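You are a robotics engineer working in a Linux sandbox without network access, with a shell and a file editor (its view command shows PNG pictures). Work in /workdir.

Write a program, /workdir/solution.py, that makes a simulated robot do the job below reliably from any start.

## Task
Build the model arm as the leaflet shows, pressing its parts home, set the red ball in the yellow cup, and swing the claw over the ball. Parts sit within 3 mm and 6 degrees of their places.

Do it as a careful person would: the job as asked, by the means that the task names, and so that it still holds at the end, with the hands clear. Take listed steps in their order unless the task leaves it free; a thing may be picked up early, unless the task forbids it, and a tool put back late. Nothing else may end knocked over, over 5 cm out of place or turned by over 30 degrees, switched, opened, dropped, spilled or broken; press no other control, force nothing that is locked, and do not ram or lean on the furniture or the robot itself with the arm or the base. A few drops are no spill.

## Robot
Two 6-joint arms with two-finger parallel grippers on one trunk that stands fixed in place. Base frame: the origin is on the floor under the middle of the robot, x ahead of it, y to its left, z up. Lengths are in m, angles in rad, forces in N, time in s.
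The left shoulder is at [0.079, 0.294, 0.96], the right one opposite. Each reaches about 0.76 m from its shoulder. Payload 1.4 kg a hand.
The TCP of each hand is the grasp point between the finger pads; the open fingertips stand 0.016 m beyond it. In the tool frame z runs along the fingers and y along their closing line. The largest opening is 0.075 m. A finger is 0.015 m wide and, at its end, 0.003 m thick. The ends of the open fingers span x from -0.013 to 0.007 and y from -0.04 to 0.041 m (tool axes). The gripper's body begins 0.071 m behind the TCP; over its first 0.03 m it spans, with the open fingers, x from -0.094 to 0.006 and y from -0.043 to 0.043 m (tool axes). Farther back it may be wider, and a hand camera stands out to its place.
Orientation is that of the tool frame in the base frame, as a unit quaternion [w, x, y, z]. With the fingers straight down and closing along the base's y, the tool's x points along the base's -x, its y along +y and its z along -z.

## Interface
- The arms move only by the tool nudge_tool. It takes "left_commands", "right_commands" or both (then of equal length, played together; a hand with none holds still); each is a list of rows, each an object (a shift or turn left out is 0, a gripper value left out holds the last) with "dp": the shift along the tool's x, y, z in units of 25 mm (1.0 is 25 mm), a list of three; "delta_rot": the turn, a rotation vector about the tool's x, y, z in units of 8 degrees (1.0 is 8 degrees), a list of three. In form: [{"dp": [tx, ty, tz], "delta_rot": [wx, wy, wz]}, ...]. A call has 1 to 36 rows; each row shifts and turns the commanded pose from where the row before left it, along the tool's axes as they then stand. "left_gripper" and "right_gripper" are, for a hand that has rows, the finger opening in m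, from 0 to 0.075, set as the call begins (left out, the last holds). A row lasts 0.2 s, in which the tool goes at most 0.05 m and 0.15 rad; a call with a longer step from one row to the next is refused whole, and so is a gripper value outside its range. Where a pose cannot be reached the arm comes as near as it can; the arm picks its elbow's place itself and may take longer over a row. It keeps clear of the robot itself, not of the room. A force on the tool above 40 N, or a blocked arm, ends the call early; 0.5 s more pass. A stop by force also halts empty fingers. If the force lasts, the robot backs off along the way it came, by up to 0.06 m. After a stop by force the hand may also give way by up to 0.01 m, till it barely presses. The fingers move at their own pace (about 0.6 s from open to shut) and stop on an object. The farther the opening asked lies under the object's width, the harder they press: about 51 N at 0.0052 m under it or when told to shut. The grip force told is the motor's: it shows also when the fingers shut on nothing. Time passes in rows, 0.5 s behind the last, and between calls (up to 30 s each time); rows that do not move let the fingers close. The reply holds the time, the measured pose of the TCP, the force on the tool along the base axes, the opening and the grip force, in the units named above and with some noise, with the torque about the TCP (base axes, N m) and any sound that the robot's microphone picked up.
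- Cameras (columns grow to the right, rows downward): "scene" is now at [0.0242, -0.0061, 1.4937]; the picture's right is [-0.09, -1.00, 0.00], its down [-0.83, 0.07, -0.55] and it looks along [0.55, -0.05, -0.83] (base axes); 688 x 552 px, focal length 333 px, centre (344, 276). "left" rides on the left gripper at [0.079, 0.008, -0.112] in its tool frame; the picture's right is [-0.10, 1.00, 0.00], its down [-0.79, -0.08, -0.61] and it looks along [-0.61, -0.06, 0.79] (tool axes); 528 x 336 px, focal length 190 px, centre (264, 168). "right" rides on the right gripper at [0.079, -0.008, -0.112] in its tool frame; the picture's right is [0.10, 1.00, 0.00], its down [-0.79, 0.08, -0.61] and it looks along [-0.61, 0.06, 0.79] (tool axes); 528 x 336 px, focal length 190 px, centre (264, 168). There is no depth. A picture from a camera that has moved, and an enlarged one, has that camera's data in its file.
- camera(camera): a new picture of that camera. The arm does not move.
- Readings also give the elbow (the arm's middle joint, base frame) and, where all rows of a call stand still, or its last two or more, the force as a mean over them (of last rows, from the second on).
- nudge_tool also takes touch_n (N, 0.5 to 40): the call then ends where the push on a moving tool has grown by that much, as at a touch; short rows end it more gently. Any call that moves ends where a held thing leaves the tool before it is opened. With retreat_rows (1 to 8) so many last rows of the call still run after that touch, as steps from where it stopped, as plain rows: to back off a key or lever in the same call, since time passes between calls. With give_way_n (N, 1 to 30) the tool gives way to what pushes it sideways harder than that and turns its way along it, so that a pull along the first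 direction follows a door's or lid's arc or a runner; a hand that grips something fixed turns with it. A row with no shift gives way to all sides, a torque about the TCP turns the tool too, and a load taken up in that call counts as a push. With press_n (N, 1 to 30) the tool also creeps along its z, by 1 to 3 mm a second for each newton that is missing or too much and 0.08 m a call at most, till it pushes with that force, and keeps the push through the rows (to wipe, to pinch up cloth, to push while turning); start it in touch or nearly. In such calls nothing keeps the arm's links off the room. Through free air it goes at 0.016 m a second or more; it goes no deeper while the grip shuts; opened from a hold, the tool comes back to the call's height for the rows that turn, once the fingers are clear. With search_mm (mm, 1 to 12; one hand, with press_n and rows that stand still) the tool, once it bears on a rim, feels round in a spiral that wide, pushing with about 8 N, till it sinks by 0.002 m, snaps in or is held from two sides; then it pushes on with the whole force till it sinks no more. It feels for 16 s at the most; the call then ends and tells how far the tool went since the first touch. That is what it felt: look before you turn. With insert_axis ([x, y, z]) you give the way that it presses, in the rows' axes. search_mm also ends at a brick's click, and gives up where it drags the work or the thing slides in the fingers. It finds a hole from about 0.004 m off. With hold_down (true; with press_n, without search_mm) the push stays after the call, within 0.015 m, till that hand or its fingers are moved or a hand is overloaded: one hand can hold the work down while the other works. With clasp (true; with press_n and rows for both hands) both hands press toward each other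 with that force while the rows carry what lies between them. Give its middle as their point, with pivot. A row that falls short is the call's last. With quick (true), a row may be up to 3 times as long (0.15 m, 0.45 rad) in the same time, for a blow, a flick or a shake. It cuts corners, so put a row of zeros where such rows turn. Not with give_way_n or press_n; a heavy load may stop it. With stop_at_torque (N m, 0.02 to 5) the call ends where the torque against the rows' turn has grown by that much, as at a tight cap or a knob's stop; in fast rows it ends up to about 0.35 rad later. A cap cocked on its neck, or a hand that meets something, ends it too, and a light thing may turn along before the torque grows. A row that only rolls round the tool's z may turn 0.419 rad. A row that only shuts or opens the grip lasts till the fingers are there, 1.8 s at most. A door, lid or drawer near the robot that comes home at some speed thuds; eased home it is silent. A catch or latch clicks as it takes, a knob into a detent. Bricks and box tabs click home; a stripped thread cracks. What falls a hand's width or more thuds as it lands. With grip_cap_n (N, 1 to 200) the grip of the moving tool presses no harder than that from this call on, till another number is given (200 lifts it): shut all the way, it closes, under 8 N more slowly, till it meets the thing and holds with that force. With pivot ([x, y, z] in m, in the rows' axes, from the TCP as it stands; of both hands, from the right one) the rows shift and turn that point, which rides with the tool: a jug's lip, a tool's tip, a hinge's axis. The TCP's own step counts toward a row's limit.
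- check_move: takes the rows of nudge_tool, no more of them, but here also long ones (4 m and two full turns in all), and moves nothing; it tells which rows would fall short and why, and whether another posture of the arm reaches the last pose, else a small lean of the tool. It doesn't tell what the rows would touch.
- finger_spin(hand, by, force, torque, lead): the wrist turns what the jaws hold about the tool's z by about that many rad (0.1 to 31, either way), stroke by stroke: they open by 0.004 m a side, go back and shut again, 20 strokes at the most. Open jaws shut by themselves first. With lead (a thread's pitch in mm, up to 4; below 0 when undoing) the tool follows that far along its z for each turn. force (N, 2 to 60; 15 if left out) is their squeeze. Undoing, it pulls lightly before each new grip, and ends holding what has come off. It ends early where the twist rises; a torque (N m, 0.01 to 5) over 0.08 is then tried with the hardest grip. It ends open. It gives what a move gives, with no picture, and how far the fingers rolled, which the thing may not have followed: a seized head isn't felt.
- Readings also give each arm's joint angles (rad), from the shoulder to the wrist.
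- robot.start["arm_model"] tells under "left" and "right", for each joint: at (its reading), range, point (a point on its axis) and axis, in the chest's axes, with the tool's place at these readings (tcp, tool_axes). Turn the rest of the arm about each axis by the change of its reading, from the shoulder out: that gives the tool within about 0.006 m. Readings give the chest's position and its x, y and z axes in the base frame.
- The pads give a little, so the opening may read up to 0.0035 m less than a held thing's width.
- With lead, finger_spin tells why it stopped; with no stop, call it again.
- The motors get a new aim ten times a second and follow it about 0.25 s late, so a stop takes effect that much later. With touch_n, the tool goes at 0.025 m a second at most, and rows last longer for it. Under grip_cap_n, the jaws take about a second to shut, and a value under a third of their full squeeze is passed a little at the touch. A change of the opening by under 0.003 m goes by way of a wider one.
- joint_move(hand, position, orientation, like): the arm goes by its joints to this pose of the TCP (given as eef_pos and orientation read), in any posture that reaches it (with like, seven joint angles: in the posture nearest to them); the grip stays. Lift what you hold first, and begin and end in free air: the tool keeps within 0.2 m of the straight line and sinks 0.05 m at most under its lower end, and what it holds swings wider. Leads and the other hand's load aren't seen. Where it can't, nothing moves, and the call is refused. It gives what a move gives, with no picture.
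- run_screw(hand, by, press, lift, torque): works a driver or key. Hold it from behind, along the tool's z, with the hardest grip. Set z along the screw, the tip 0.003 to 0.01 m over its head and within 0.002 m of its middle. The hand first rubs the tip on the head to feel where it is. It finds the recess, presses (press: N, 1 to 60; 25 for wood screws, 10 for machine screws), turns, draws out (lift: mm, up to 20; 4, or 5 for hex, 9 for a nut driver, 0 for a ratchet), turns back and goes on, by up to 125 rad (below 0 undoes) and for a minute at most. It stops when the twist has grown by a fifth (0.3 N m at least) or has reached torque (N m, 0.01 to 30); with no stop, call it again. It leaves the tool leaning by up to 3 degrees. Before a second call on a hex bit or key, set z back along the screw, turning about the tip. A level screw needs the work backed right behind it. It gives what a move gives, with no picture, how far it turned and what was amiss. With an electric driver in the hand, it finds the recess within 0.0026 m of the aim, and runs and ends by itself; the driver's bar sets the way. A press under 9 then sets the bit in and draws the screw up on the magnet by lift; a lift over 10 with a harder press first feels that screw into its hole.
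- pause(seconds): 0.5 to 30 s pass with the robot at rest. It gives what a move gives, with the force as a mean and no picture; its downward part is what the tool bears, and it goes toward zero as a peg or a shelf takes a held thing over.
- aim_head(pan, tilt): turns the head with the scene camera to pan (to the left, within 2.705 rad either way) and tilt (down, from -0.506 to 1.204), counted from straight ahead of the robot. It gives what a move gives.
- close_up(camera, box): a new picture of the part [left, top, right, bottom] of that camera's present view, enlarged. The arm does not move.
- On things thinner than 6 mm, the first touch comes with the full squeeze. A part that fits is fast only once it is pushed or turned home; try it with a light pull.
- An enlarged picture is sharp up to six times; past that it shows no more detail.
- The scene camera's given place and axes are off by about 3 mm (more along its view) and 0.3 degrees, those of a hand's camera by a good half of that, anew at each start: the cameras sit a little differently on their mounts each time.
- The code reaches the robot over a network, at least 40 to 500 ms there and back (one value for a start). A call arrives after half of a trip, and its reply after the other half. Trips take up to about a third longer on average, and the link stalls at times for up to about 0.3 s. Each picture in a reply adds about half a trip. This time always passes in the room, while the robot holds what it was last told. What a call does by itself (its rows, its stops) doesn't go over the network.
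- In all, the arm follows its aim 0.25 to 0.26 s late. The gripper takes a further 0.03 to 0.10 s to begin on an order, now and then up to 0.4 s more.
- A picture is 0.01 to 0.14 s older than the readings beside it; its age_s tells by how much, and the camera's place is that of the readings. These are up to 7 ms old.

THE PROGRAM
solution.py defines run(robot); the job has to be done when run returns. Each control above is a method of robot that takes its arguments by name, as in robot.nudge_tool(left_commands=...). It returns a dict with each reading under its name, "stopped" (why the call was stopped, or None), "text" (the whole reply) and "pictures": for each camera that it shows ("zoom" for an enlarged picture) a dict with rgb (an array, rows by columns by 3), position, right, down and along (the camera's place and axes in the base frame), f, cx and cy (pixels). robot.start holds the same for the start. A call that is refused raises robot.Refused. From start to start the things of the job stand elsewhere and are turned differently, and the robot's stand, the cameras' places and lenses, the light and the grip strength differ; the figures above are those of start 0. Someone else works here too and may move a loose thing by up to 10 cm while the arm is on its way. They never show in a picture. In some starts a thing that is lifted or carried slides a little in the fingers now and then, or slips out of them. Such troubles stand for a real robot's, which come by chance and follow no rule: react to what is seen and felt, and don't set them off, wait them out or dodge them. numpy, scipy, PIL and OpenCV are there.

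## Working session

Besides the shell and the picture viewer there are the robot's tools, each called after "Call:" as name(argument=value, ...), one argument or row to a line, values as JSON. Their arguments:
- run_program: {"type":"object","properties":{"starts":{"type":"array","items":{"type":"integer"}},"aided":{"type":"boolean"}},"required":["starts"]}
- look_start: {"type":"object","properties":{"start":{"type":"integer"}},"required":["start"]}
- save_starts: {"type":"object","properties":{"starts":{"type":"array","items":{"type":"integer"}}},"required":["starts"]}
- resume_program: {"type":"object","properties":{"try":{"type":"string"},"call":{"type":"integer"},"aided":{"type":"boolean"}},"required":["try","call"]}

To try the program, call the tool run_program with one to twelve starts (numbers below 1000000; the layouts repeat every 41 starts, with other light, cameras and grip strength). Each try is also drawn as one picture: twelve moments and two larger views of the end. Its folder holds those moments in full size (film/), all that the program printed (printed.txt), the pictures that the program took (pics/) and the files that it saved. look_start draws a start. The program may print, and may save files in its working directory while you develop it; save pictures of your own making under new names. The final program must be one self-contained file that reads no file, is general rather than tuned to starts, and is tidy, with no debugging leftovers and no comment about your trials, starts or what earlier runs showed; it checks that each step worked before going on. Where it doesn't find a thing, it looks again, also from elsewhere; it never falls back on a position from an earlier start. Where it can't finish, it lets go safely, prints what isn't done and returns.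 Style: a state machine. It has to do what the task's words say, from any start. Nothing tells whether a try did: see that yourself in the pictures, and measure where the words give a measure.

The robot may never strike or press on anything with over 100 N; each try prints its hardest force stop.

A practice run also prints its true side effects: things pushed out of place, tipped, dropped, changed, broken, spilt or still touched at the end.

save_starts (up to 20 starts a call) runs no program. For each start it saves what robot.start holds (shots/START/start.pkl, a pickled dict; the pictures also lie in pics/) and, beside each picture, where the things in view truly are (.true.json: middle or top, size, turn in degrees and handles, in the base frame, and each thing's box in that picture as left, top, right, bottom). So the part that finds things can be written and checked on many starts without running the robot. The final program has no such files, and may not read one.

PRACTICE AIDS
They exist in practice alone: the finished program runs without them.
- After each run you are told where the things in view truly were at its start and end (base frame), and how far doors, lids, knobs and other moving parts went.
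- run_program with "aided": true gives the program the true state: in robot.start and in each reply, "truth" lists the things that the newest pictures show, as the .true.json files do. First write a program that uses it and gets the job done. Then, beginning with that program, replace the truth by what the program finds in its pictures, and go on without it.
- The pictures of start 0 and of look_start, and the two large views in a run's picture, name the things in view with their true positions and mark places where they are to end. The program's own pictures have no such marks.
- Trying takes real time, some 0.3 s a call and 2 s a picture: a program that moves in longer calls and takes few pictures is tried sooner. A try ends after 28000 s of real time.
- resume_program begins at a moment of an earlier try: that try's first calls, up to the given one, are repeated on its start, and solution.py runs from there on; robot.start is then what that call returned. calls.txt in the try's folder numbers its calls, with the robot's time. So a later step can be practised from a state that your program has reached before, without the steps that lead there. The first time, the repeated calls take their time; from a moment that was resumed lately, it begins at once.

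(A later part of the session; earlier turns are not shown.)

```bash
cd /workdir && cat src/h_survey.py
```

```text
# ---------------------------------------------------------------------------------------------
# Finding things on the desk
# ---------------------------------------------------------------------------------------------

PLAINER = {"ball": 0.2, "cup": 0.12, "board": 0.15, "leaflet": 0.12}
PLATES = {"board": (np.array([0.195, 0.1]), 0.0), "base": (np.array([0.15, 0.08]), 14 * MM)}


def level_view(views, floor, region, pixel=0.5 * MM):
    """Pictures from one eye, redrawn as one that looks straight down on a region (x0, x1, y0, y1)."""
    eye = views[0].eye
    size = (int((region[3] - region[2]) / pixel), int((region[1] - region[0]) / pixel))
    level = View({"rgb": np.zeros((*size[::-1], 3)), "position": eye, "right": -EY, "down": -EX, "along": -EZ,
                  "f": (eye[2] - floor) / pixel,
                  "cx": (region[3] - eye[1]) / pixel, "cy": (region[1] - eye[0]) / pixel})
    for view in views:
        lenses = [np.array([[v.f, 0, v.centre[0]], [0, v.f, v.centre[1]], [0, 0, 1]]) for v in (level, view)]
        warp = lenses[0] @ level.T[:3, :3].T @ view.T[:3, :3] @ np.linalg.inv(lenses[1])
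        covered = cv2.warpPerspective(np.ones(view.rgb.shape[:2], np.uint8), warp, size, flags=cv2.INTER_NEAREST) > 0
        level.rgb[covered] = cv2.warpPerspective(view.rgb, warp, size, flags=cv2.INTER_CUBIC,
                                                 borderMode=cv2.BORDER_REPLICATE)[covered]
    return level


def template(kind, rest, eye):
    """Edge samples of a resting shape that show from about the direction of eye."""
    bearing = int(np.rint(np.arctan2(eye[1], eye[0]) / (20 * DEG))) % 18
    slope = int(np.rint(np.arctan2(norm(eye[:2]), eye[2]) / (20 * DEG)))
    key = (rest.tobytes(), bearing, slope)
    if key not in kind.outlines:
        turn = rot(EZ * bearing * 20 * DEG) @ rot(EY * slope * 20 * DEG)
        view = View({"rgb": np.zeros((1, 1, 3)), "position": 0.9 * turn[:, 2], "right": turn[:, 1],
                     "down": turn[:, 0], "along": -turn[:, 2], "f": 1500, "cx": 0, "cy": 0})
        outline = Outline(view, [Body("", kind.shape, rest)], most=300, clip=False)
        total = np.cumsum(np.minimum(outline.weight, 0.5) - 0.22)
        some = np.searchsorted(total, (np.arange(90) + 0.5) / 90 * total[-1])
        kind.outlines[key] = (outline.points[some], outline.out[some], polarity_of(outline)[some])
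    return kind.outlines[key]


def mirrored(body):
    """The body turned by half a turn where it lies."""
    return body.at(twist(np.r_[0, 0, 0, np.pi * EZ], body.middle) @ body.T)


class Finder:
    """Looks for things of the kit in a level view of a region."""

    SHRINK = 3

    def __init__(self, views, world, region):
        self.world, self.region, self.tried = world, np.array(region), {}
        self.view = level_view(views, world.floor, self.region + (-0.05, 0.1, -0.08, 0.06))
        self.maps = EdgeMaps(self.view, self.SHRINK)
        self.gain = log_colour(np.median(self.view.rgb[::9, ::9].reshape(-1, 3), axis=0)) - log_colour(DESK_COLOUR)

    def places(self, kind, rest):
        """Likely poses of a shape that rests in one way on the desk, with their scores."""
        view, shape, floor = self.view, kind.shape, self.world.floor
        pool = int(shape.radius / 0.06) + 1
        cell = pool * self.SHRINK * (view.eye[2] - floor) / view.f
        yaws = 1 if len(kind.turns) > 1 and rest[2, 2] ** 2 > 0.9 else int(2.2 * shape.radius / cell)
        turns = [rot(EZ * 2 * np.pi * i / yaws) for i in range(yaws)]
        if kind is KINDS["leaflet"]:
            turns = [turn for turn in turns if turn[0, 1] > 0.75]
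        heights = apply(rest, shape.edges[:, :3])[:, 2] if len(shape.edges) else np.array([0.9, 1.1]) * shape.ball
        level = heights.mean()
        radius = int(np.clip(0.7 * (view.eye[2] - floor) / heights.std(), 10, 60))
        windows, stride, found = self.maps.windows(pool, radius), 2 * radius * cell, []
        for x, y in itertools.product(*(np.linspace(low, high, 2 * int((high - low) / stride) + 3)[1::2]
                                        for low, high in self.region.reshape(2, 2))):
            foot, scores = np.array([x, y, floor]), []
            for turn in turns:
                points, out, polarity = template(kind, rest, (view.eye - foot) @ turn)
                points = points @ turn.T + foot
                pixels = view.project(points)
                normals = view.project(points + 1e-4 * out @ turn.T) - pixels
                scores.append(self.maps.scores(windows, pool, pixels, normals, polarity))
            best = np.max(scores, axis=0)
            for row, column in zip(*np.nonzero((best == cv2.dilate(best, np.ones((7, 7)))) & (best > 0.15))):
                pixel = view.project(foot + level * EZ) + (np.array([column, row]) - radius) * self.SHRINK * pool
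                turn = turns[np.argmax([score[row, column] for score in scores])]
                found.append((best[row, column], pose(view.on_plane(pixel, floor + level) - level * EZ, turn) @ rest))
        return found

    def raised(self, body):
        """The body moved along the line of sight onto the board or the base, if it is seen on one."""
        sight = self.view.eye - body.middle
        for other, (half, top) in ((other, PLATES[other.name]) for other in self.world.bodies()
                                   if other.name in PLATES and body.name not in PLATES):
            lift = sight * (other.T[2, 3] + top - self.world.floor) / sight[2]
            if (np.abs(apply(inverse(other.T), body.middle + lift)[:2]) < half).all():
                return body.at(shifted(body.T, lift))
        return body

    def settle(self, body, others, rise=0.3):
        """Fit a body to the picture, letting it lean if that matches clearly better. Gives its score too."""
        big = body.shape.radius > 0.15
        reaches = (24, 16, 12, 9, 6, 4, 3) if body.shape.radius > 0.1 else (14, 9, 6, 4, 3)
        fit = Fit([self.view], [body], others, body.middle, spread((6, 6, rise), (0.1, 0.1, 6)), reaches)
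        if 0.15 < fit.match < 0.8 and not big and len(KINDS[body.name].turns) == 1:
            leaning = Fit([self.view], [body], others, body.middle, spread((6, 6, 3), (8, 8, 8)),
                          (14, 12, 9, 6, 4, 3), fit.step)
            fit = leaning if leaning.match > fit.match + 0.1 else fit
        body = body.at(fit.motion @ body.T)
        return fit.match * likeness(self.view, body, others, self.gain) ** 0.5 + PLAINER.get(body.name, 0), body

    def search(self, name, rests, rise=0.3):
        """The body of a kind that matches best among those not yet known, with its score."""
        kind, known = KINDS[name], self.world.bodies()
        blocks = [other for other in known if other.name not in PLATES]
        scene = Scene(blocks, -np.inf)
        for rest in rests:
            if (name, rest.tobytes()) not in self.tried:
                self.tried[name, rest.tobytes()] = self.places(kind, rest)
        places = sorted(itertools.chain(*(self.tried[name, rest.tobytes()] for rest in rests)), key=lambda p: -p[0])
        middles = np.array([apply(T, kind.shape.middle) for _, T in places]).reshape(-1, 3)
        hiding = self.view.cast(blocks + self.world.clutter, self.view.project(middles))[0]
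        shows = hiding > np.linalg.norm(middles - self.view.eye, axis=1) - 0.02
        rough, wanted = [], 6 if len(rests) == 1 else 14
        for score, T in itertools.islice(itertools.compress(places, shows), 40 * wanted):
            body = self.raised(Body(name, kind.shape, T))
            if all(np.abs((T - other) * (0.03, 0.03, 0.03, 1)).max() > 7 * MM for _, other, _ in rough):
                free = name in PLATES or scene.leaves_room(body, 5 * MM)
                rough.append((score * likeness(self.view, body, known, self.gain) ** 0.5 if free else 0, T, body))
            if sum(entry[0] > 0.08 for entry in rough) > 3 * wanted:
                break
        starts = [body for score, _, body in sorted(rough, key=lambda entry: -entry[0])[:wanted] if score > 0]
        if name == "jaw":
            starts = [Body(name, kind.shape, other.T @ seat) for other in known if other.name == "board"
                      for seat in STAND_SEATS] + starts
        best = (0.0, None)
        for body in starts:
            ways = [body, mirrored(body)] if name in ("base", "board", "controller") else [body]
            for score, found in (self.settle(way, known, rise) for way in ways):
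                if score > best[0] and (name in PLATES or scene.leaves_room(found, 3 * MM)):
                    best = (score, found)
            if best[0] > 0.66:
                break
        return best

    def find(self, name, usual):
        """A body of a kind: clearly in its usual way of resting, or else in any."""
        rests = KINDS[name].rests
        score, body = self.search(name, rests[:1] if usual else rests)
        return self.named(body) if score > (0.55 if usual else 0.43) else None

    def named(self, body):
        """A motor is told from the others, and its ends apart, by the colour of its hub."""
        if body.name not in ("orange", "blue", "green"):
            return body
        known = self.world.bodies()
        taken = [other.name for other in known] + [load.name for load in self.world.carried]
        names = [name for name in (("orange",) if body.name == "orange" else ("blue", "green")) if name not in taken]
        ways = [self.settle(Body(name, KINDS[name].shape, T), known)[1]
                for name in names for T in (body.T, mirrored(body).T)]
        return max(ways, key=lambda way: hub_evidence(self.view, way, known))

    def find_model(self):
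        """Place the base with all that is on it, and read how the turntable stands."""
        world = self.world
        fixed = [body for body in world.model.values() if body not in world.tower()] if world.model else []
        fit = fixed and Fit([self.view], fixed, world.loose + world.tower(), fixed[0].middle,
                            spread((5, 5, 0.1), (0.05, 0.05, 3)), (14, 9, 6, 4, 3))
        if fit and fit.matches[0] > 0.55:
            world.move_model(fit.motion)
        else:
            model, world.model = world.model, {}
            score, base = self.search("base", KINDS["base"].rests, 0.3 if model else 10)
            world.model = model
            if score < 0.35:
                raise Trouble("the base is not to be seen")
            if model:
                world.move_model(base.T @ inverse(model["base"].T))
            else:
                world.floor = base.T[2, 3]
                world.model = {"base": base,
                               "turntable": Body("turntable", KINDS["turntable"].shape, base.T @ TURNTABLE_AXIS)}
        tower, axis = world.tower(), world.model["turntable"].T[:3, 3]
        others = [body for body in world.bodies() if body not in tower]
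        best, now = None, world.swing()
        for angle in [0] + sorted(np.arange(-45, 56, 10) - now / DEG, key=abs):
            fit = Fit([self.view], tower, others, axis, spread(0.05, (0.02, 0.02, 20)), (14, 9, 6, 4, 3, 3),
                      np.r_[0, 0, 0, EZ * angle * DEG])
            best = fit if best is None or fit.match > best.match else best
            if best.match > 0.8:
                break
        world.turn_tower(best.motion)

    def find_clutter(self):
        """Large dark things that are not of the kit, as blocks to keep clear of."""
        view, world, step = self.view, self.world, 6
        small = cv2.blur(view.rgb, (step, step))[::step, ::step]
        light = (log_colour(small) - log_colour(DESK_COLOUR) - self.gain).max(2)
        dark = cv2.morphologyEx(((light < -0.6) & small.any(2)).astype(np.uint8), cv2.MORPH_OPEN, np.ones((4, 4)))
        rows, columns = np.nonzero(dark)
        known = view.cast(world.bodies(), np.c_[columns, rows] * float(step))[2] >= 0
        dark[rows[known], columns[known]] = 0
        dark = cv2.morphologyEx(cv2.morphologyEx(dark, cv2.MORPH_OPEN, np.ones((4, 4))), cv2.MORPH_CLOSE, np.ones((5, 5)))
        parts = Scene([body for body in world.loose if KINDS[body.name].holds], -np.inf)
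        world.clutter = []
        for contour in cv2.findContours(dark, cv2.RETR_EXTERNAL, cv2.CHAIN_APPROX_SIMPLE)[0]:
            if cv2.contourArea(contour) > 200:
                outline = cv2.approxPolyDP(cv2.convexHull(contour), 1, True)[:, 0] * step
                foot, shape = view.on_plane(outline, world.floor), Shape()
                shape.hull(np.r_[foot, foot + 0.035 * EZ] / MM, "black")
                block = Body("clutter", shape.done(), np.eye(4))
                if parts.clearance(block) > -5 * MM:
                    world.clutter.append(block)

    def survey(self):
        """Check all that is known against the picture, and search for what is missing. Gives its names."""
        world = self.world
        world.clutter = []
        self.find_model()
        for body in list(world.loose):
            if self.view.inside(self.view.project(body.middle), 40):
                score, found = self.settle(body, world.bodies(body))
                if score > 0.38 or body.name == "leaflet":
                    body.T = found.T
                else:
                    world.loose.remove(body)
        for usual in (True, False):
            for name in world.missing():
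                found = self.find(name if name in world.missing() else "blue", usual)
                world.loose += [found] if found else []
            self.find_clutter()
        return world.missing()
```

```bash
cd /workdir && cat src/i_plan.py src/j_skills.py; cat mk.sh dev/vis.py dev/trace.py dev/e11.py dev/t_survey.py tab2.py
```

```text
# ---------------------------------------------------------------------------------------------
# Planning: clearance, grasps and ways through the air
# ---------------------------------------------------------------------------------------------

class Scene:
    """Obstacles above a floor, kept as one table of planes."""

    FAR = 0.04

    def __init__(self, bodies, floor, over=-np.inf):
        self.floor, self.planes, spheres = floor, [], []
        for body in bodies:
            for solid in body.shape.solids:
                if apply(body.T, solid["corners"])[:, 2].max() + solid["fillet"] > over:
                    normals = solid["normals"] @ body.T[:3, :3].T
                    self.planes.append(np.c_[normals, solid["offsets"] + normals @ body.T[:3, 3]])
                    spheres.append([*apply(body.T, solid["middle"]), solid["radius"]])
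        self.spheres = np.array(spheres).reshape(-1, 4)
        skins = [np.c_[apply(body.T, body.shape.skin[:, :3]), body.shape.skin[:, 3]] for body in bodies]
        self.skin = np.concatenate(skins + [np.zeros((0, 4))])
        self.skin = self.skin[self.skin[:, 2] + self.skin[:, 3] > over]

    def distance(self, points, radii=0.0):
        """Least distance of some small spheres from the obstacles."""
        middle = points.mean(0)
        span = np.linalg.norm(points - middle, axis=1).max() + np.max(radii) + self.FAR
        near = np.flatnonzero(np.linalg.norm(self.spheres[:, :3] - middle, axis=1) < self.spheres[:, 3] + span)
        least = min(self.FAR, (points[:, 2] - radii).min() - self.floor)
        if len(near):
            planes = np.concatenate([self.planes[i] for i in near])
            firsts = np.cumsum([0] + [len(self.planes[i]) for i in near[:-1]])
            heights = np.maximum.reduceat(planes[:, :3] @ points.T - planes[:, 3:], firsts)
            least = min(least, (heights - radii).min())
        return least

    def clearance(self, body):
        least = self.distance(apply(body.T, body.shape.skin[:, :3]), body.shape.skin[:, 3])
        near = self.skin[((self.skin[:, :3] - body.middle) ** 2).sum(1) < (body.shape.radius + 0.03) ** 2]
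        if len(near):
            least = min(least, (body.shape.distance(apply(inverse(body.T), near[:, :3])) - near[:, 3]).min())
        return least

    def leaves_room(self, body, slack):
        cores = apply(body.T, [solid["middle"] for solid in body.shape.solids])
        return self.distance(cores) > 0 and self.clearance(body) > -slack

    def hand_clearance(self, T, opening):
        """Clearance of a gripper, with more allowed for the parts far from its fingertips."""
        return min(self.clearance(body) - allowance
                   for body, allowance in zip(gripper(T, opening), (0, 0, 4 * MM, 6 * MM)))

    def arm_clearance(self, chain, q):
        frames = chain.frames(q)
        elbow, pitch, yaw = (apply(frames[i], chain.points[i]) for i in (2, 3, 4))
        return self.distance(np.r_[np.linspace(elbow, pitch, 5), [yaw]], 0.05)


def outer(T, share=1.0):
    """The pose from which a grasp is approached."""
    T = T.copy()
    T[..., :3, 3] += share * (0.02 * EZ - 0.03 * T[..., :3, 2])
    return T


def reach_cost(chain, poses, rise):
    """Cost of working at each pose, by the room that the joints have left there and above."""
    raised = poses.copy()
    raised[..., 2, 3] += rise
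    room = chain.solve(np.array([poses, raised, outer(poses)]))[1].min(0)
    return np.where(room > 0.06, 3 * np.maximum(1 - room / 0.3, 0) ** 2, np.inf)


def squeeze_cost(clearance):
    return np.inf if clearance < 1 * MM else 4 * max(1 - clearance / (7 * MM), 0) ** 2


class Hold:
    """A grasp of a part that lies at a pose, with what it costs an arm there."""

    LEANS = (0, -12, 12)

    def __init__(self, arm, grasp, part, cost, lean=0):
        self.arm, self.grasp, self.part, self.cost, self.lean = arm, grasp, part, cost, lean
        self.gape = None

    @staticmethod
    def tool(part, grasp, lean=0):
        """A tool that leans sideways squares the part to its pads as it shuts."""
        return part @ grasp @ pose(turn=rot(EX * lean * DEG))

    @property
    def T(self):
        return self.tool(self.part, self.grasp.T, self.lean)

    def check(self, scene, itself, gaps):
        """Add the cost of passing the obstacles, for the best of the gaps beside the part."""
        raised, best = shifted(self.T, 2.5 * MM * EZ), np.inf
        for spare, price in gaps:
            gape = min(self.grasp.width + 2 * spare, 0.075)
            cost = price + squeeze_cost(scene.hand_clearance(raised, gape))
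            if cost < best:
                cost = price + max(cost - price, *(squeeze_cost(scene.hand_clearance(outer(raised, share), gape))
                                                   for share in (0.4, 1.0)))
            if cost < best and itself.hand_clearance(self.T, gape) > 1 * MM:
                best, self.gape = cost, gape
            if best <= gaps[-1][1]:
                break
        free = scene.arm_clearance(self.arm.chain, self.arm.chain.solve(self.T)[0]) > 5 * MM
        self.cost += best if free else np.inf
        return self


PICK_GAPS = [(9 * MM, 0.0), (5 * MM, 0.8)]
DROP_GAPS = [(5 * MM, 0.0), (3 * MM, 0.5)]


def holds(arm, kind, T, scene, choice, picking, rise=12 * MM):
    """For each grasp of the choice that works on a part at T, the best hold."""
    itself = Scene([Body("", kind.shape, T)], -np.inf)
    ways = [(T @ turn, lean) for turn in kind.turns
            for lean in (Hold.LEANS if picking and len(kind.turns) == 1 else (0,))]
    found = {}
    for grasp in choice:
        poses = np.array([Hold.tool(part, grasp.T, lean) for part, lean in ways])
        costs = reach_cost(arm.chain, poses, rise) + [abs(lean) / 8 for _, lean in ways]
        costs += np.where(poses[:, 2, 2] > -0.45, np.inf, 0.1 * np.abs(arm.chain.solve(poses)[0][:, 5]))
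        for index in np.argsort(costs):
            if costs[index] >= (found[grasp].cost - 0.2 if grasp in found else np.inf):
                break
            hold = Hold(arm, grasp, ways[index][0], costs[index], ways[index][1])
            hold.check(scene, itself, PICK_GAPS if picking else DROP_GAPS)
            if hold.cost < (found[grasp].cost if grasp in found else np.inf):
                found[grasp] = hold
    return found


def eased(corners, stride=0.085):
    """Joint angles along a chain of straight legs, with a gentle start and end."""
    corners = np.array(corners)
    lengths = np.abs(np.diff(corners, axis=0) * (1, 1, 1, 0.7, 0.7, 0.65)).max(1) + 1e-9
    marks = np.r_[0, np.cumsum(lengths)]
    count = int(marks[-1] / stride) + 3
    pace = np.minimum(np.minimum(np.arange(count), np.arange(count)[::-1]) + 1, 3.0)
    stops = np.cumsum(pace) / pace.sum() * marks[-1]
    return np.array([np.interp(stops, marks, corners[:, joint]) for joint in range(6)]).T


def way(arm, goal, scene):
    """A path of joint angles to the goal on which the arm and its load keep clear of the scene."""
    def clearance(q):
        T = arm.chain.forward(q)
        least = min(scene.hand_clearance(T, arm.opening), scene.arm_clearance(arm.chain, q))
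        return min(least, scene.clearance(arm.load.at(T @ arm.grip))) if arm.load else least

    def lifted(q, by):
        return np.clip(q + by, arm.chain.limits[:, 0] + 0.08, arm.chain.limits[:, 1] - 0.08)

    lifts = np.array([(0, 0, 0, 0, 0, 0), (0, -0.12, 0, 0.06, 0, 0), (0, -0.28, 0.08, 0.1, 0, 0),
                      (0, -0.5, 0.22, 0.15, 0, 0), (0, -0.8, 0.45, 0.15, 0, 0)])
    ends = np.array([arm.q, goal])
    at_ends = np.array([clearance(q) for q in ends]) - 1 * MM
    best = (-np.inf, None)
    for first, second in sorted(itertools.product(range(len(lifts)), repeat=2), key=sum):
        corners = [arm.q, lifted(arm.q, lifts[first]), lifted(goal, lifts[second]), goal]
        samples, worst = eased(corners, 0.05), np.inf
        for q in samples[np.argsort(np.arange(len(samples)) % 5)]:
            wanted = min(0.025, *(at_ends + 0.05 * np.linalg.norm(ends - q, axis=1)))
            worst = min(worst, clearance(q) - wanted)
            if worst <= best[0]:
                break
        if worst > best[0]:
            best = (worst, corners)
        if worst >= 0:
            break
    if best[0] < -0.02:
        raise Trouble(f"there is no free way for the {arm.hand} arm")
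    return eased(best[1])
# ---------------------------------------------------------------------------------------------
# What a hand can do
# ---------------------------------------------------------------------------------------------

PARKED = np.array([-1.02, 0.31, 1.51, 1.33, 1.57, -1.02])
ROUGH = np.r_[2.0 * MM, 2.0 * MM, 2.0 * MM, 3 * DEG, 3 * DEG, 3 * DEG]
FINE = np.r_[0.4 * MM, 0.4 * MM, 2.0 * MM, 1.5 * DEG, 1.5 * DEG, 0.6 * DEG]


class Hand(Arm):
    """An arm that sees and handles the things of a world."""

    def __init__(self, robot, hand, world):
        super().__init__(robot, hand)
        self.world = world
        self.parked = False

    def fingers(self):
        """What of the gripper can hide things from its camera."""
        return gripper(self.T, self.opening)[:3]

    def travel(self, goal, opening=None, extra=()):
        self.parked = False
        q = self.chain.solve(goal)[0] if goal.ndim == 2 else goal
        self.follow(way(self, q, self.world.scene(extra=extra)), opening)

    def park(self):
        if not self.parked:
            self.travel(PARKED)
            self.jump(PARKED)
            self.parked = True

    def look(self, points, margin=20 * MM):
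        """A picture from the hand, enlarged to show the points."""
        camera = self.camera
        camera.T = self.T @ self.mount
        pixels = np.clip(camera.project(points), 0, camera.size)
        margin = margin * camera.f / norm(points.mean(0) - camera.eye)
        share = np.clip(((np.ptp(pixels, axis=0) + 2 * margin) / camera.size).max(), 1 / 3, 0.85)
        size = share * camera.size
        corner = np.clip((pixels.min(0) + pixels.max(0) - size) / 2, 0, camera.size - size)
        return self.picture(np.r_[corner, corner + size])

    def find_self(self, view, bodies, centre):
        """Correct where the hand is taken to be, by known bodies in its picture. Gives the match."""
        others = self.fingers() + ([self.held] if self.load else [])
        scatter = self.scatter(centre)
        lever = centre - view.eye
        blur = 3 * np.sqrt(np.linalg.eigvalsh(scatter[:3, :3])[-1]) / norm(lever)
        prior = np.linalg.inv(scatter)
        fit = Fit([view], bodies, others, centre, prior, (12, 7, 4, 3))
        if blur * view.f > 14 and fit.match < 0.7:
            turn = search_turn(view, bodies, others, min(blur, 9 * DEG))
            second = Fit([view], bodies, others, centre, prior, (20, 12, 7, 4, 3), np.r_[np.cross(turn, lever), turn])
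            fit = max(fit, second, key=lambda f: f.match)
        if fit.match > 0.3:
            goal = inverse(fit.motion) @ self.T
            for covariance in (None, np.linalg.inv(fit.information)):
                move = goal @ inverse(self.T)
                self.correct(centre, np.r_[apply(move, centre) - centre, rotvec(move[:3, :3])],
                             self.scatter(centre) if covariance is None else covariance)
            view.T = self.T @ self.mount
        return fit.match

    def find_load(self, view, loose=1.0):
        """Correct how the load lies in the fingers. Gives the match."""
        T = self.T
        prior = spread(np.array([2, 1, 2]) * loose, np.array([1.5, 4, 1.5]) * loose, T[:3, :3])
        fit = Fit([view], [self.held], self.fingers() + self.world.bodies(), T[:3, 3], prior, (12, 7, 4, 3))
        self.grip = inverse(T) @ fit.motion @ T @ self.grip
        return fit.match

    def find_part(self, part):
        """Look at a loose part and its surroundings, and correct its pose."""
        view = self.look(skin(part), 35 * MM)
        self.find_self(view, self.world.bodies(), part.middle)
        others = self.fingers() + self.world.bodies(part)
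        fit = Fit([view], [part], others, part.middle, spread((3, 3, 0.3), (0.5, 0.5, 4)), (12, 7, 4, 3))
        if fit.match < 0.35:
            raise Trouble(f"the {part.name} is not where it was seen")
        part.T = fit.motion @ part.T

    def pick(self, part, hold):
        grasp = inverse(part.T) @ hold.T
        grip = inverse(hold.grasp.T) if len(KINDS[part.name].turns) > 1 else inverse(part.T) @ hold.part
        self.travel(outer(hold.T), hold.gape)
        self.find_part(part)
        self.go(outer(part.T @ grasp, 0.5))
        self.find_part(part)
        self.trim(outer(part.T @ grasp, 0.5), self.T[:3, 3], ROUGH * (0.5, 0.5, 3, 1, 1, 1))
        self.go(part.T @ grasp, 0.008)
        self.find_part(part)
        self.trim(part.T @ grasp, self.T[:3, 3], ROUGH * 0.7)
        self.set_fingers(0.0)
        if abs(self.opening - hold.grasp.width) > 5 * MM:
            raise Trouble(f"the fingers shut to {self.opening / MM:.0f} mm on the {part.name}")
        self.world.loose.remove(part)
        self.load, self.grip = part, inverse(hold.grasp.T)
        self.follow(np.r_[self.line(shifted(self.T, 12 * MM * EZ), 0.006)])
        self.go(outer(part.T @ grasp))

    def sight(self, step):
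        """Look at the load over its place; gives the pose that it is to take."""
        world = self.world
        parent = world.model[step.parent]
        seat = parent.T @ step.seat
        around = seat[:3, 3] + 0.035 * np.array([EX, -EX, EY, -EY])
        near = skin(self.held)
        view = self.look(np.r_[near[np.linalg.norm(near - self.T[:3, 3], axis=1) < 0.075], around])
        self.find_load(view)
        self.find_self(view, list(world.model.values()), seat[:3, 3])
        if step.parent != "base":
            fit = Fit([view], world.tower(), self.fingers() + [self.held], world.model["turntable"].T[:3, 3],
                      spread(0.01, (0.01, 0.01, 3)))
            world.turn_tower(fit.motion)
        return parent.T @ step.seat

    def press(self, goal, point, force, rows=3):
        """Lean toward a pose with a downward force on a point of the load."""
        torque = self.chain.jacobian(self.q, point)[:3].T @ (-force * EZ)
        self.follow([self.chain.solve(goal)[0]] * 1, torque=torque, free=False)
#!/bin/sh
# mk.sh [dev files...] : concatenate sources (and dev files) into solution.py
cd /workdir; python3 - "$@" <<'P'
import sys,glob
open('solution.py','w').write('\n\n'.join(open(f).read().rstrip('\n')+'\n' for f in sorted(glob.glob('src/[a-z]_*.py'))+sys.argv[1:]))
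P
python3 -m py_compile solution.py
import sys,json,pickle,glob,os,time
for f in sorted(glob.glob('/workdir/src/[a-y]_*.py')): exec(compile(open(f).read(),f,'exec'))
sys.path.insert(0,'/workdir/dev')
from mont import mont
np.set_printoptions(precision=2,suppress=True,linewidth=200)
def load(fn):
    p=json.load(open(fn+'.json')); p['rgb']=cv2.imread(fn+'.png')[:,:,::-1].copy(); return View(p)
def draw(v,bodies,others=(),s=2,crop=None,im=None):
    o=Outline(v,bodies,others,most=4000)
    im=cv2.resize(v.rgb[:,:,::-1],None,fx=s,fy=s,interpolation=cv2.INTER_CUBIC if s>=1 else cv2.INTER_AREA)
    for p,sg in zip(o.pixels,o.signed): cv2.circle(im,tuple(np.round(((p+.5)*s-.5)*16).astype(int)),14,(0,255,0) if sg else (255,0,255),-1,cv2.LINE_AA,4)
    if crop and len(o):
        a=np.maximum((o.pixels.min(0)-crop)*s,0).astype(int); b=((o.pixels.max(0)+crop)*s).astype(int); im=im[a[1]:b[1],a[0]:b[0]]
    return im
def sil(v,bodies,im,s=1):
    W,H=v.size; g=np.stack(np.meshgrid(np.arange(W),np.arange(H)),-1).reshape(-1,2).astype(float)
    o=v.cast(bodies,g)[2].reshape(H,W)
    for i in range(len(bodies)):
        for c in cv2.findContours((o==i).astype(np.uint8),cv2.RETR_LIST,1)[0]: cv2.polylines(im,[((c+.5)*s).astype(np.int32)],True,(0,255,255),1)
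    return im
def mosaic(run):
    vs=[load(f[:-4]) for f in sorted(glob.glob(run+'/pics/*zoom.png'))[:8]]
    c=np.max([v.centre for v in vs],0); off=[np.rint(c-v.centre).astype(int) for v in vs]
    size=np.max(off,0)+vs[0].size; im=np.zeros((size[1],size[0],3),np.uint8)
    for v,o in zip(vs,off): im[o[1]:o[1]+v.size[1],o[0]:o[0]+v.size[0]]=v.rgb
    v=vs[0]; v.rgb=im; v.centre=c; v.size=size; return v
def truth(run):
    seen={}
    for tr in pickle.load(open(run+'/truth.pkl','rb')):
        for t in tr:
            if 'key' not in t['name']: seen[(t['name'],tuple(t['centre']))]=t
    return list(seen.values())
def rd(r,h):
    from scipy.spatial.transform import Rotation
    w,x,y,z=r[h+'_orientation']; return pose(r[h+'_eef_pos'],Rotation.from_quat([x,y,z,w]).as_matrix())
RUNS=[1,2,3,4,5,6,8,9,10,14,15,16]
def tiles(run): return [load(f[:-4]) for f in sorted(glob.glob(run+'/pics/*zoom.png'))[:8]]
def world(s):
    w=World(); w.floor,l,m,c=pickle.load(open('/workdir/dev/world%d.pkl'%s,'rb')); w.loose=[Body(n,KINDS[n].shape,T) for n,T in l]; w.model={n:Body(n,KINDS[n].shape,T) for n,T in m.items()}
    for k in c: sh=Shape(); sh.hull(k/MM,'black'); w.clutter.append(Body('clutter',sh.done(),np.eye(4)))
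    return w
import pickle,time as _t
np.set_printoptions(precision=1,suppress=True,linewidth=220)
REC=[]; VERB=1
def g6(s): return '[%s | %s]'%(' '.join('%.1f'%x for x in s[:3]/MM),' '.join('%.1f'%x for x in s[3:]/DEG))
_fit=Fit.__init__
def _f(self,views,bodies,others,centre,prior,*a,**k):
    _fit(self,views,bodies,others,centre,prior,*a,**k)
    if hasattr(views[0],'no'):
        VERB and print('   fit#%d'%views[0].no,bodies[0].name if len(bodies)==1 else len(bodies),g6(self.step),'m%.2f n%d'%(self.match,self.count))
        REC.append((views[0].no,views[0].T.copy(),[(b.name,self.motion@b.T) for b in bodies],[(b.name,b.T.copy()) for b in others],self.step))
Fit.__init__=_f
_pic=Arm.picture; NO=[0]; PICS=[]
def _p(self,box):
    v=_pic(self,box); v.no=NO[0]; NO[0]+=1; PICS.append((v.no,self.hand,self.read.copy(),self.aim.copy(),self.mount,v.f,v.centre,self.opening,self.reply['time'])); cv2.imwrite('v%03d.jpg'%v.no,v.rgb[:,:,::-1],[1,97]); return v
Arm.picture=_p
def dump(): pickle.dump((REC,PICS),open('rec.pkl','wb'))
def heard(r): return [l for l in r['text'].split('\n') if not l.startswith(('left','right','time','chest','head'))]
def run(robot):
    try: go(robot)
    finally: dump()
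def go(robot):
    w=World(); H={h:Hand(robot,h,w) for h in('left','right')}
    for h in H.values(): h.jump(PARKED); h.parked=True
    W=truth_bodies(robot.camera(camera='scene')['truth'])
    w.model={b.name:b for b in W if b.name in('base','turntable')}; w.loose=[b for b in W if b.name not in w.model]
    for st in STEPS[:5]:
        k=KINDS[st.kind]; part=[b for b in w.loose if b.name==st.kind][0]; seat=w.model[st.parent].T@st.seat; sc=w.scene(part); opts=[]
        for h in H.values():
            a=holds(h,k,part.T,sc,[g for g in k.holds if g.fits],True); b=holds(h,k,seat,sc,list(a),False,st.travel+.012)
            opts+=[(a[g].cost+b[g].cost+g.cost,a[g],b[g]) for g in b]
        if not opts: print(st.name,'no direct'); 
        if not opts and st.kind=='orange': return
        if not opts: continue
        c,a,b=min(opts,key=lambda o:o[0]); arm=a.arm; print('==',st.name,arm.hand,'%.1f'%c,'lean',a.lean,'tilt',np.degrees(np.arccos(-a.grasp.T[2,2])))
        for h in H.values():
            if h is not arm: h.park()
        arm.pick(part,a); print(' picked w',arm.opening,'off',arm.offset/DEG)
        turn=inverse(seat)@b.part
        arm.travel(shifted(b.T,(st.travel+.014)*EZ))
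        for i in range(6):
            seat=arm.sight(st)@turn; goal=shifted(seat,(st.travel+.003)*EZ); m=gap(arm.held.T,goal); print(' miss',g6(m))
            if i and (np.abs(m)<FINE*1.3).all(): break
            if abs(m[2])>.005: arm.go(goal@inverse(arm.grip),.006); print('  went',g6(gap(arm.held.T,goal)))
            ok=arm.trim(goal@inverse(arm.grip),arm.held.T[:3,3],FINE); print('  trim',ok,g6(gap(arm.held.T,goal)),arm.sag*1000)
        for f in (0,2,4,7,10,14,19,25):
            h=(arm.held.T[2,3]-seat[2,3]); arm.press(shifted(seat,max(h-.005,0)*EZ)@inverse(arm.grip),seat[:3,3],f)
            print(' F',f,g6(gap(seat,arm.held.T)),arm.reply[arm.hand+'_force'],heard(arm.reply))
            if 'click' in arm.reply['text']: break
        seat=arm.sight(st)@turn; print(' seen',g6(gap(seat,arm.held.T)))
        arm.set_fingers(b.gape); print(heard(arm.reply)); arm.load=None; part.T=seat; w.model[st.name]=part
        arm.go(outer(arm.T))
    for h in H.values(): h.park()
exec(open('dev/vis.py').read()); exec(open('dev/truthworld.py').read())
_s=Finder.search; LOG=[]
def s2(self,n,r,*a):
    x=_s(self,n,r,*a); LOG.append('%s%s %.2f'%(n[:4],'+' if len(r)>1 else '',x[0])); return x
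Finder.search=s2
for s in map(int,sys.argv[1:]):
    LOG.clear(); r='runs/009_start%d'%s; t0=time.time(); w=World(); F=Finder(tiles(r),w,(.24,.76,-.66,.44)); tb=truth_bodies(truth(r)); m=F.survey(); t1=time.time()
    bad=[]
    for t in tb:
        c=[b for b in w.bodies() if b.name==t.name and norm((b.middle-t.middle)[:2])<.022]
        if not c: bad.append(t.name)
        elif t.name not in('jaw','cup','weight','ball','turntable') and abs(gap(t.T,c[0].T)[5])>.1: bad.append(t.name+' yaw')
    print(s,'%.0fs'%(t1-t0),'missing',m,'BAD',bad,'tt %.1f'%np.degrees(gap(w.model['base'].T,w.model['turntable'].T)[5]),len(w.clutter),[l for l in LOG if float(l.split()[1])<.6],end=' ')
    pickle.dump((w.floor,[(b.name,b.T) for b in w.loose],{n:b.T for n,b in w.model.items()},[(b.shape.solids[0]['corners']) for b in w.clutter]),open('dev/world%d.pkl'%s,'wb'))
    im=draw(F.view,w.loose+list(w.model.values()),s=1)
    for b in w.clutter: c=b.shape.solids[0]['corners']; cv2.polylines(im,[F.view.project(c[:len(c)//2]).astype(np.int32)],True,(0,255,255),3)
    cv2.imwrite('/tmp/s%d.png'%s,im); t0=time.time(); F.survey(); print('again %.0fs'%(time.time()-t0))
import json,glob,sys,pickle
ab={'arm base':'BASE','arm controller':'ctl','arm leaflet':'leaf','arm parts board':'brd','ball cup':'cup','blue-hub motor':'blu','boom':'boom','claw jaw':'jaw','counterweight':'cw','green-hub motor':'grn','orange-hub motor':'org','red ball':'ball','slanted strut':'str','turntable':'tt'}
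for s in map(int,sys.argv[1:]):
    seen={}
    for c in ['scene','left','right']:
        for t in json.load(open(f'shots/{s}/pics/000_{c}.true.json'))['things']:
            seen[(t['name'],tuple(t['centre']))]=t
    o=[]
    for k in sorted(seen):
        t=seen[k]
        if t['name'] not in ab:
            if 'keyboard' not in t['name']: o.append('?'+t['name'])
            continue
        if t['name'] in('arm leaflet','turntable'): 
            if t.get('now'): o.append('TT%s'%t['now'])
            continue
        c=t['centre']
        o.append('%s(%d,%d,%d|%d%s)'%(ab[t['name']],c[0]*1000,c[1]*1000,round(c[2]*1000)-740,t['yaw'],(' t%d'%t['tilt']) if t['tilt'] and t['name']!='red ball' else ''))
    print(s,' '.join(o))
```

View /workdir/start0/pics/000_scene.png

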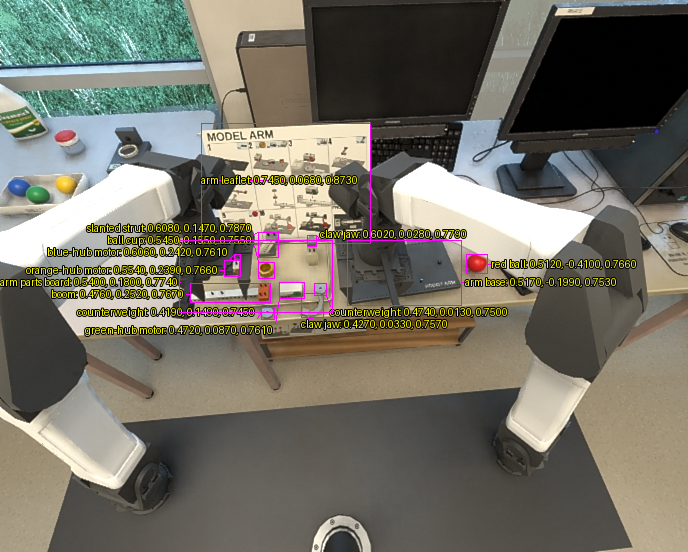

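```bash
cd /workdir && python3 tab2.py 0 1 2 3 4 5 6 8 9 10 14 15 16; ls /tmp/s*.png; ls runs
```

```text
0 BASE(517,-199,13|-85) ctl(575,330,21|-90) brd(540,180,34|-90) cup(545,155,15|-90) blu(606,242,21|-90) boom(476,252,27|-90) jaw(427,33,17|38 t102) jaw(602,28,39|-90 t2) cw(419,149,5|146) cw(474,13,10|-90) grn(472,87,21|-90) org(554,239,26|-90) ball(512,-410,26|-107) str(608,147,47|-90)
1 BASE(522,-425,13|-2) ctl(525,180,21|-90) cup(495,5,15|-90) blu(562,18,21|-69) boom(426,102,27|-90) jaw(420,-72,16|-175 t89) jaw(514,-292,11|6 t89) cw(516,-82,10|-72) cw(529,-214,5|-162) grn(430,-234,16|168) org(490,92,26|-90) ball(463,-566,26|-107) str(367,69,42|89)
2 BASE(512,-297,13|-92) ctl(575,230,21|-90) brd(540,80,34|-90) cup(545,55,15|-90) blu(724,210,23|178 t13) boom(476,152,27|-90) jaw(602,-72,39|-90 t2) jaw(654,-324,11|-170 t89) cw(419,-52,5|21) cw(594,-24,10|47) grn(514,-15,21|-131) org(540,142,26|-90) ball(593,-517,26|-97) str(608,47,47|-90)
3 BASE(397,-301,13|-88) ctl(425,230,21|-90) brd(390,80,34|-90) cup(336,-77,15|-17) blu(456,142,21|-90) boom(326,152,27|-90) jaw(439,-21,16|-174 t89) jaw(452,-72,39|-90 t2) cw(258,45,5|39) cw(349,10,10|15) grn(276,-287,16|-99) org(407,135,26|-81) ball(404,-518,26|-89) str(458,47,47|-90)
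4 BASE(509,-244,13|89) ctl(575,280,21|-90) brd(540,130,34|-90) cup(545,105,15|-90) blu(602,213,21|26) boom(476,202,27|-90) jaw(550,-22,39|90 t2) jaw(602,-22,39|-90 t2) cw(403,84,5|144) cw(474,-37,10|-90) grn(472,37,21|-90) org(540,192,26|-90) ball(563,-464,26|-112) str(607,87,47|105)
5 BASE(435,-200,13|-90) ctl(475,330,21|-90) brd(440,180,34|-90) cup(445,155,15|-90) blu(506,242,21|-90) boom(376,252,27|-90) jaw(303,-68,8|-6 t76) jaw(561,-317,11|-27 t89) cw(455,80,10|148) cw(562,356,5|-103) grn(372,53,21|121) org(440,242,26|-90) ball(471,-400,26|-107) str(508,147,47|-90)
6 BASE(448,-300,13|-92) ctl(459,220,21|-88) brd(430,68,34|-88) cup(436,44,15|-88) blu(489,78,21|92) boom(363,138,27|-88) jaw(518,-86,17|-167 t61) jaw(556,-326,11|-121 t89) cw(430,-47,10|21) cw(580,215,5|24) grn(365,-27,21|-88) org(427,130,26|-88) ball(423,-512,26|-104) str(498,-10,47|116)
8 BASE(465,-215,13|-89) ctl(525,330,21|-90) brd(490,180,34|-90) cup(546,168,15|47) blu(556,242,21|-90) boom(426,252,27|-90) jaw(390,-27,11|94 t89) jaw(657,-203,11|153 t89) cw(367,62,5|67) cw(371,244,5|132) grn(472,37,21|-172) org(490,242,26|-90) ball(626,-360,26|-113) str(491,91,47|-5)
9 BASE(493,-160,13|-89) ctl(539,374,21|66) brd(490,230,34|-90) cup(501,183,15|10) blu(556,292,21|-90) boom(426,302,27|-90) jaw(485,78,16|26 t89) jaw(654,-189,11|162 t89) cw(369,82,5|-106) cw(370,207,5|-169) grn(422,137,21|-90) ?link lead second plug org(490,292,26|-90) ball(459,-361,26|-108) str(561,124,47|-112)
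10 BASE(534,-361,13|-86) ctl(549,177,21|-176) brd(540,30,34|-90) cup(537,2,15|-118) blu(606,92,21|-90) boom(476,102,27|-90) jaw(499,-178,14|90 t89) jaw(605,-20,16|-110 t89) cw(425,-49,5|-158) cw(699,-403,5|23) grn(472,-63,21|-90) org(548,83,26|-107) ball(567,-567,26|-89) str(663,174,42|71)
14 BASE(407,-272,13|-90) ctl(493,264,21|-83) cup(445,105,15|-90) blu(506,192,21|-90) boom(376,202,27|-90) jaw(505,-74,14|90 t91) jaw(597,-292,11|-46 t89) cw(313,-67,5|-137) cw(398,-35,10|-8) grn(409,34,21|168) org(440,192,26|-90) ball(579,-421,26|-53) str(508,97,47|-90)
15 BASE(433,-210,13|-89) ctl(475,330,21|-90) brd(440,180,34|-90) cup(386,92,15|71) blu(506,242,21|-90) boom(376,252,27|-90) jaw(475,-15,17|-28 t90) jaw(616,-258,11|17 t89) cw(318,-85,5|171) cw(452,86,10|93) grn(319,88,16|100) org(440,242,26|-90) ball(462,-416,26|-86) str(506,132,47|102)
16 BASE(463,-297,13|-86) ctl(525,230,21|-90) brd(490,80,34|-90) cup(624,246,10|83) blu(498,66,21|-68) boom(426,152,27|-90) jaw(560,142,17|68 t92) jaw(571,-78,16|180 t89) cw(490,-11,10|-90) cw(500,175,10|-165) grn(422,-13,21|-90) org(369,-6,21|90) ball(525,-512,26|-90) str(558,47,47|-90)
/tmp/s1.png
/tmp/s10.png
/tmp/s14.png
/tmp/s15.png
/tmp/s16.png
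/tmp/s2.png
/tmp/s3.png
/tmp/s4.png
/tmp/s5.png
/tmp/s6.png
/tmp/s8.png
/tmp/s9.png
002_start1
003_start0
004_start0
004_start1
005_start0
005_start1
006_start0
007_start0
007_start3
008_start0
009_start1
009_start10
009_start14
009_start15
009_start16
009_start2
009_start3
009_start4
009_start5
009_start6
009_start8
009_start9
010_start0
011_start0
012_start3
013_start3
014_start12
014_start3
015_start16
015_start3
```

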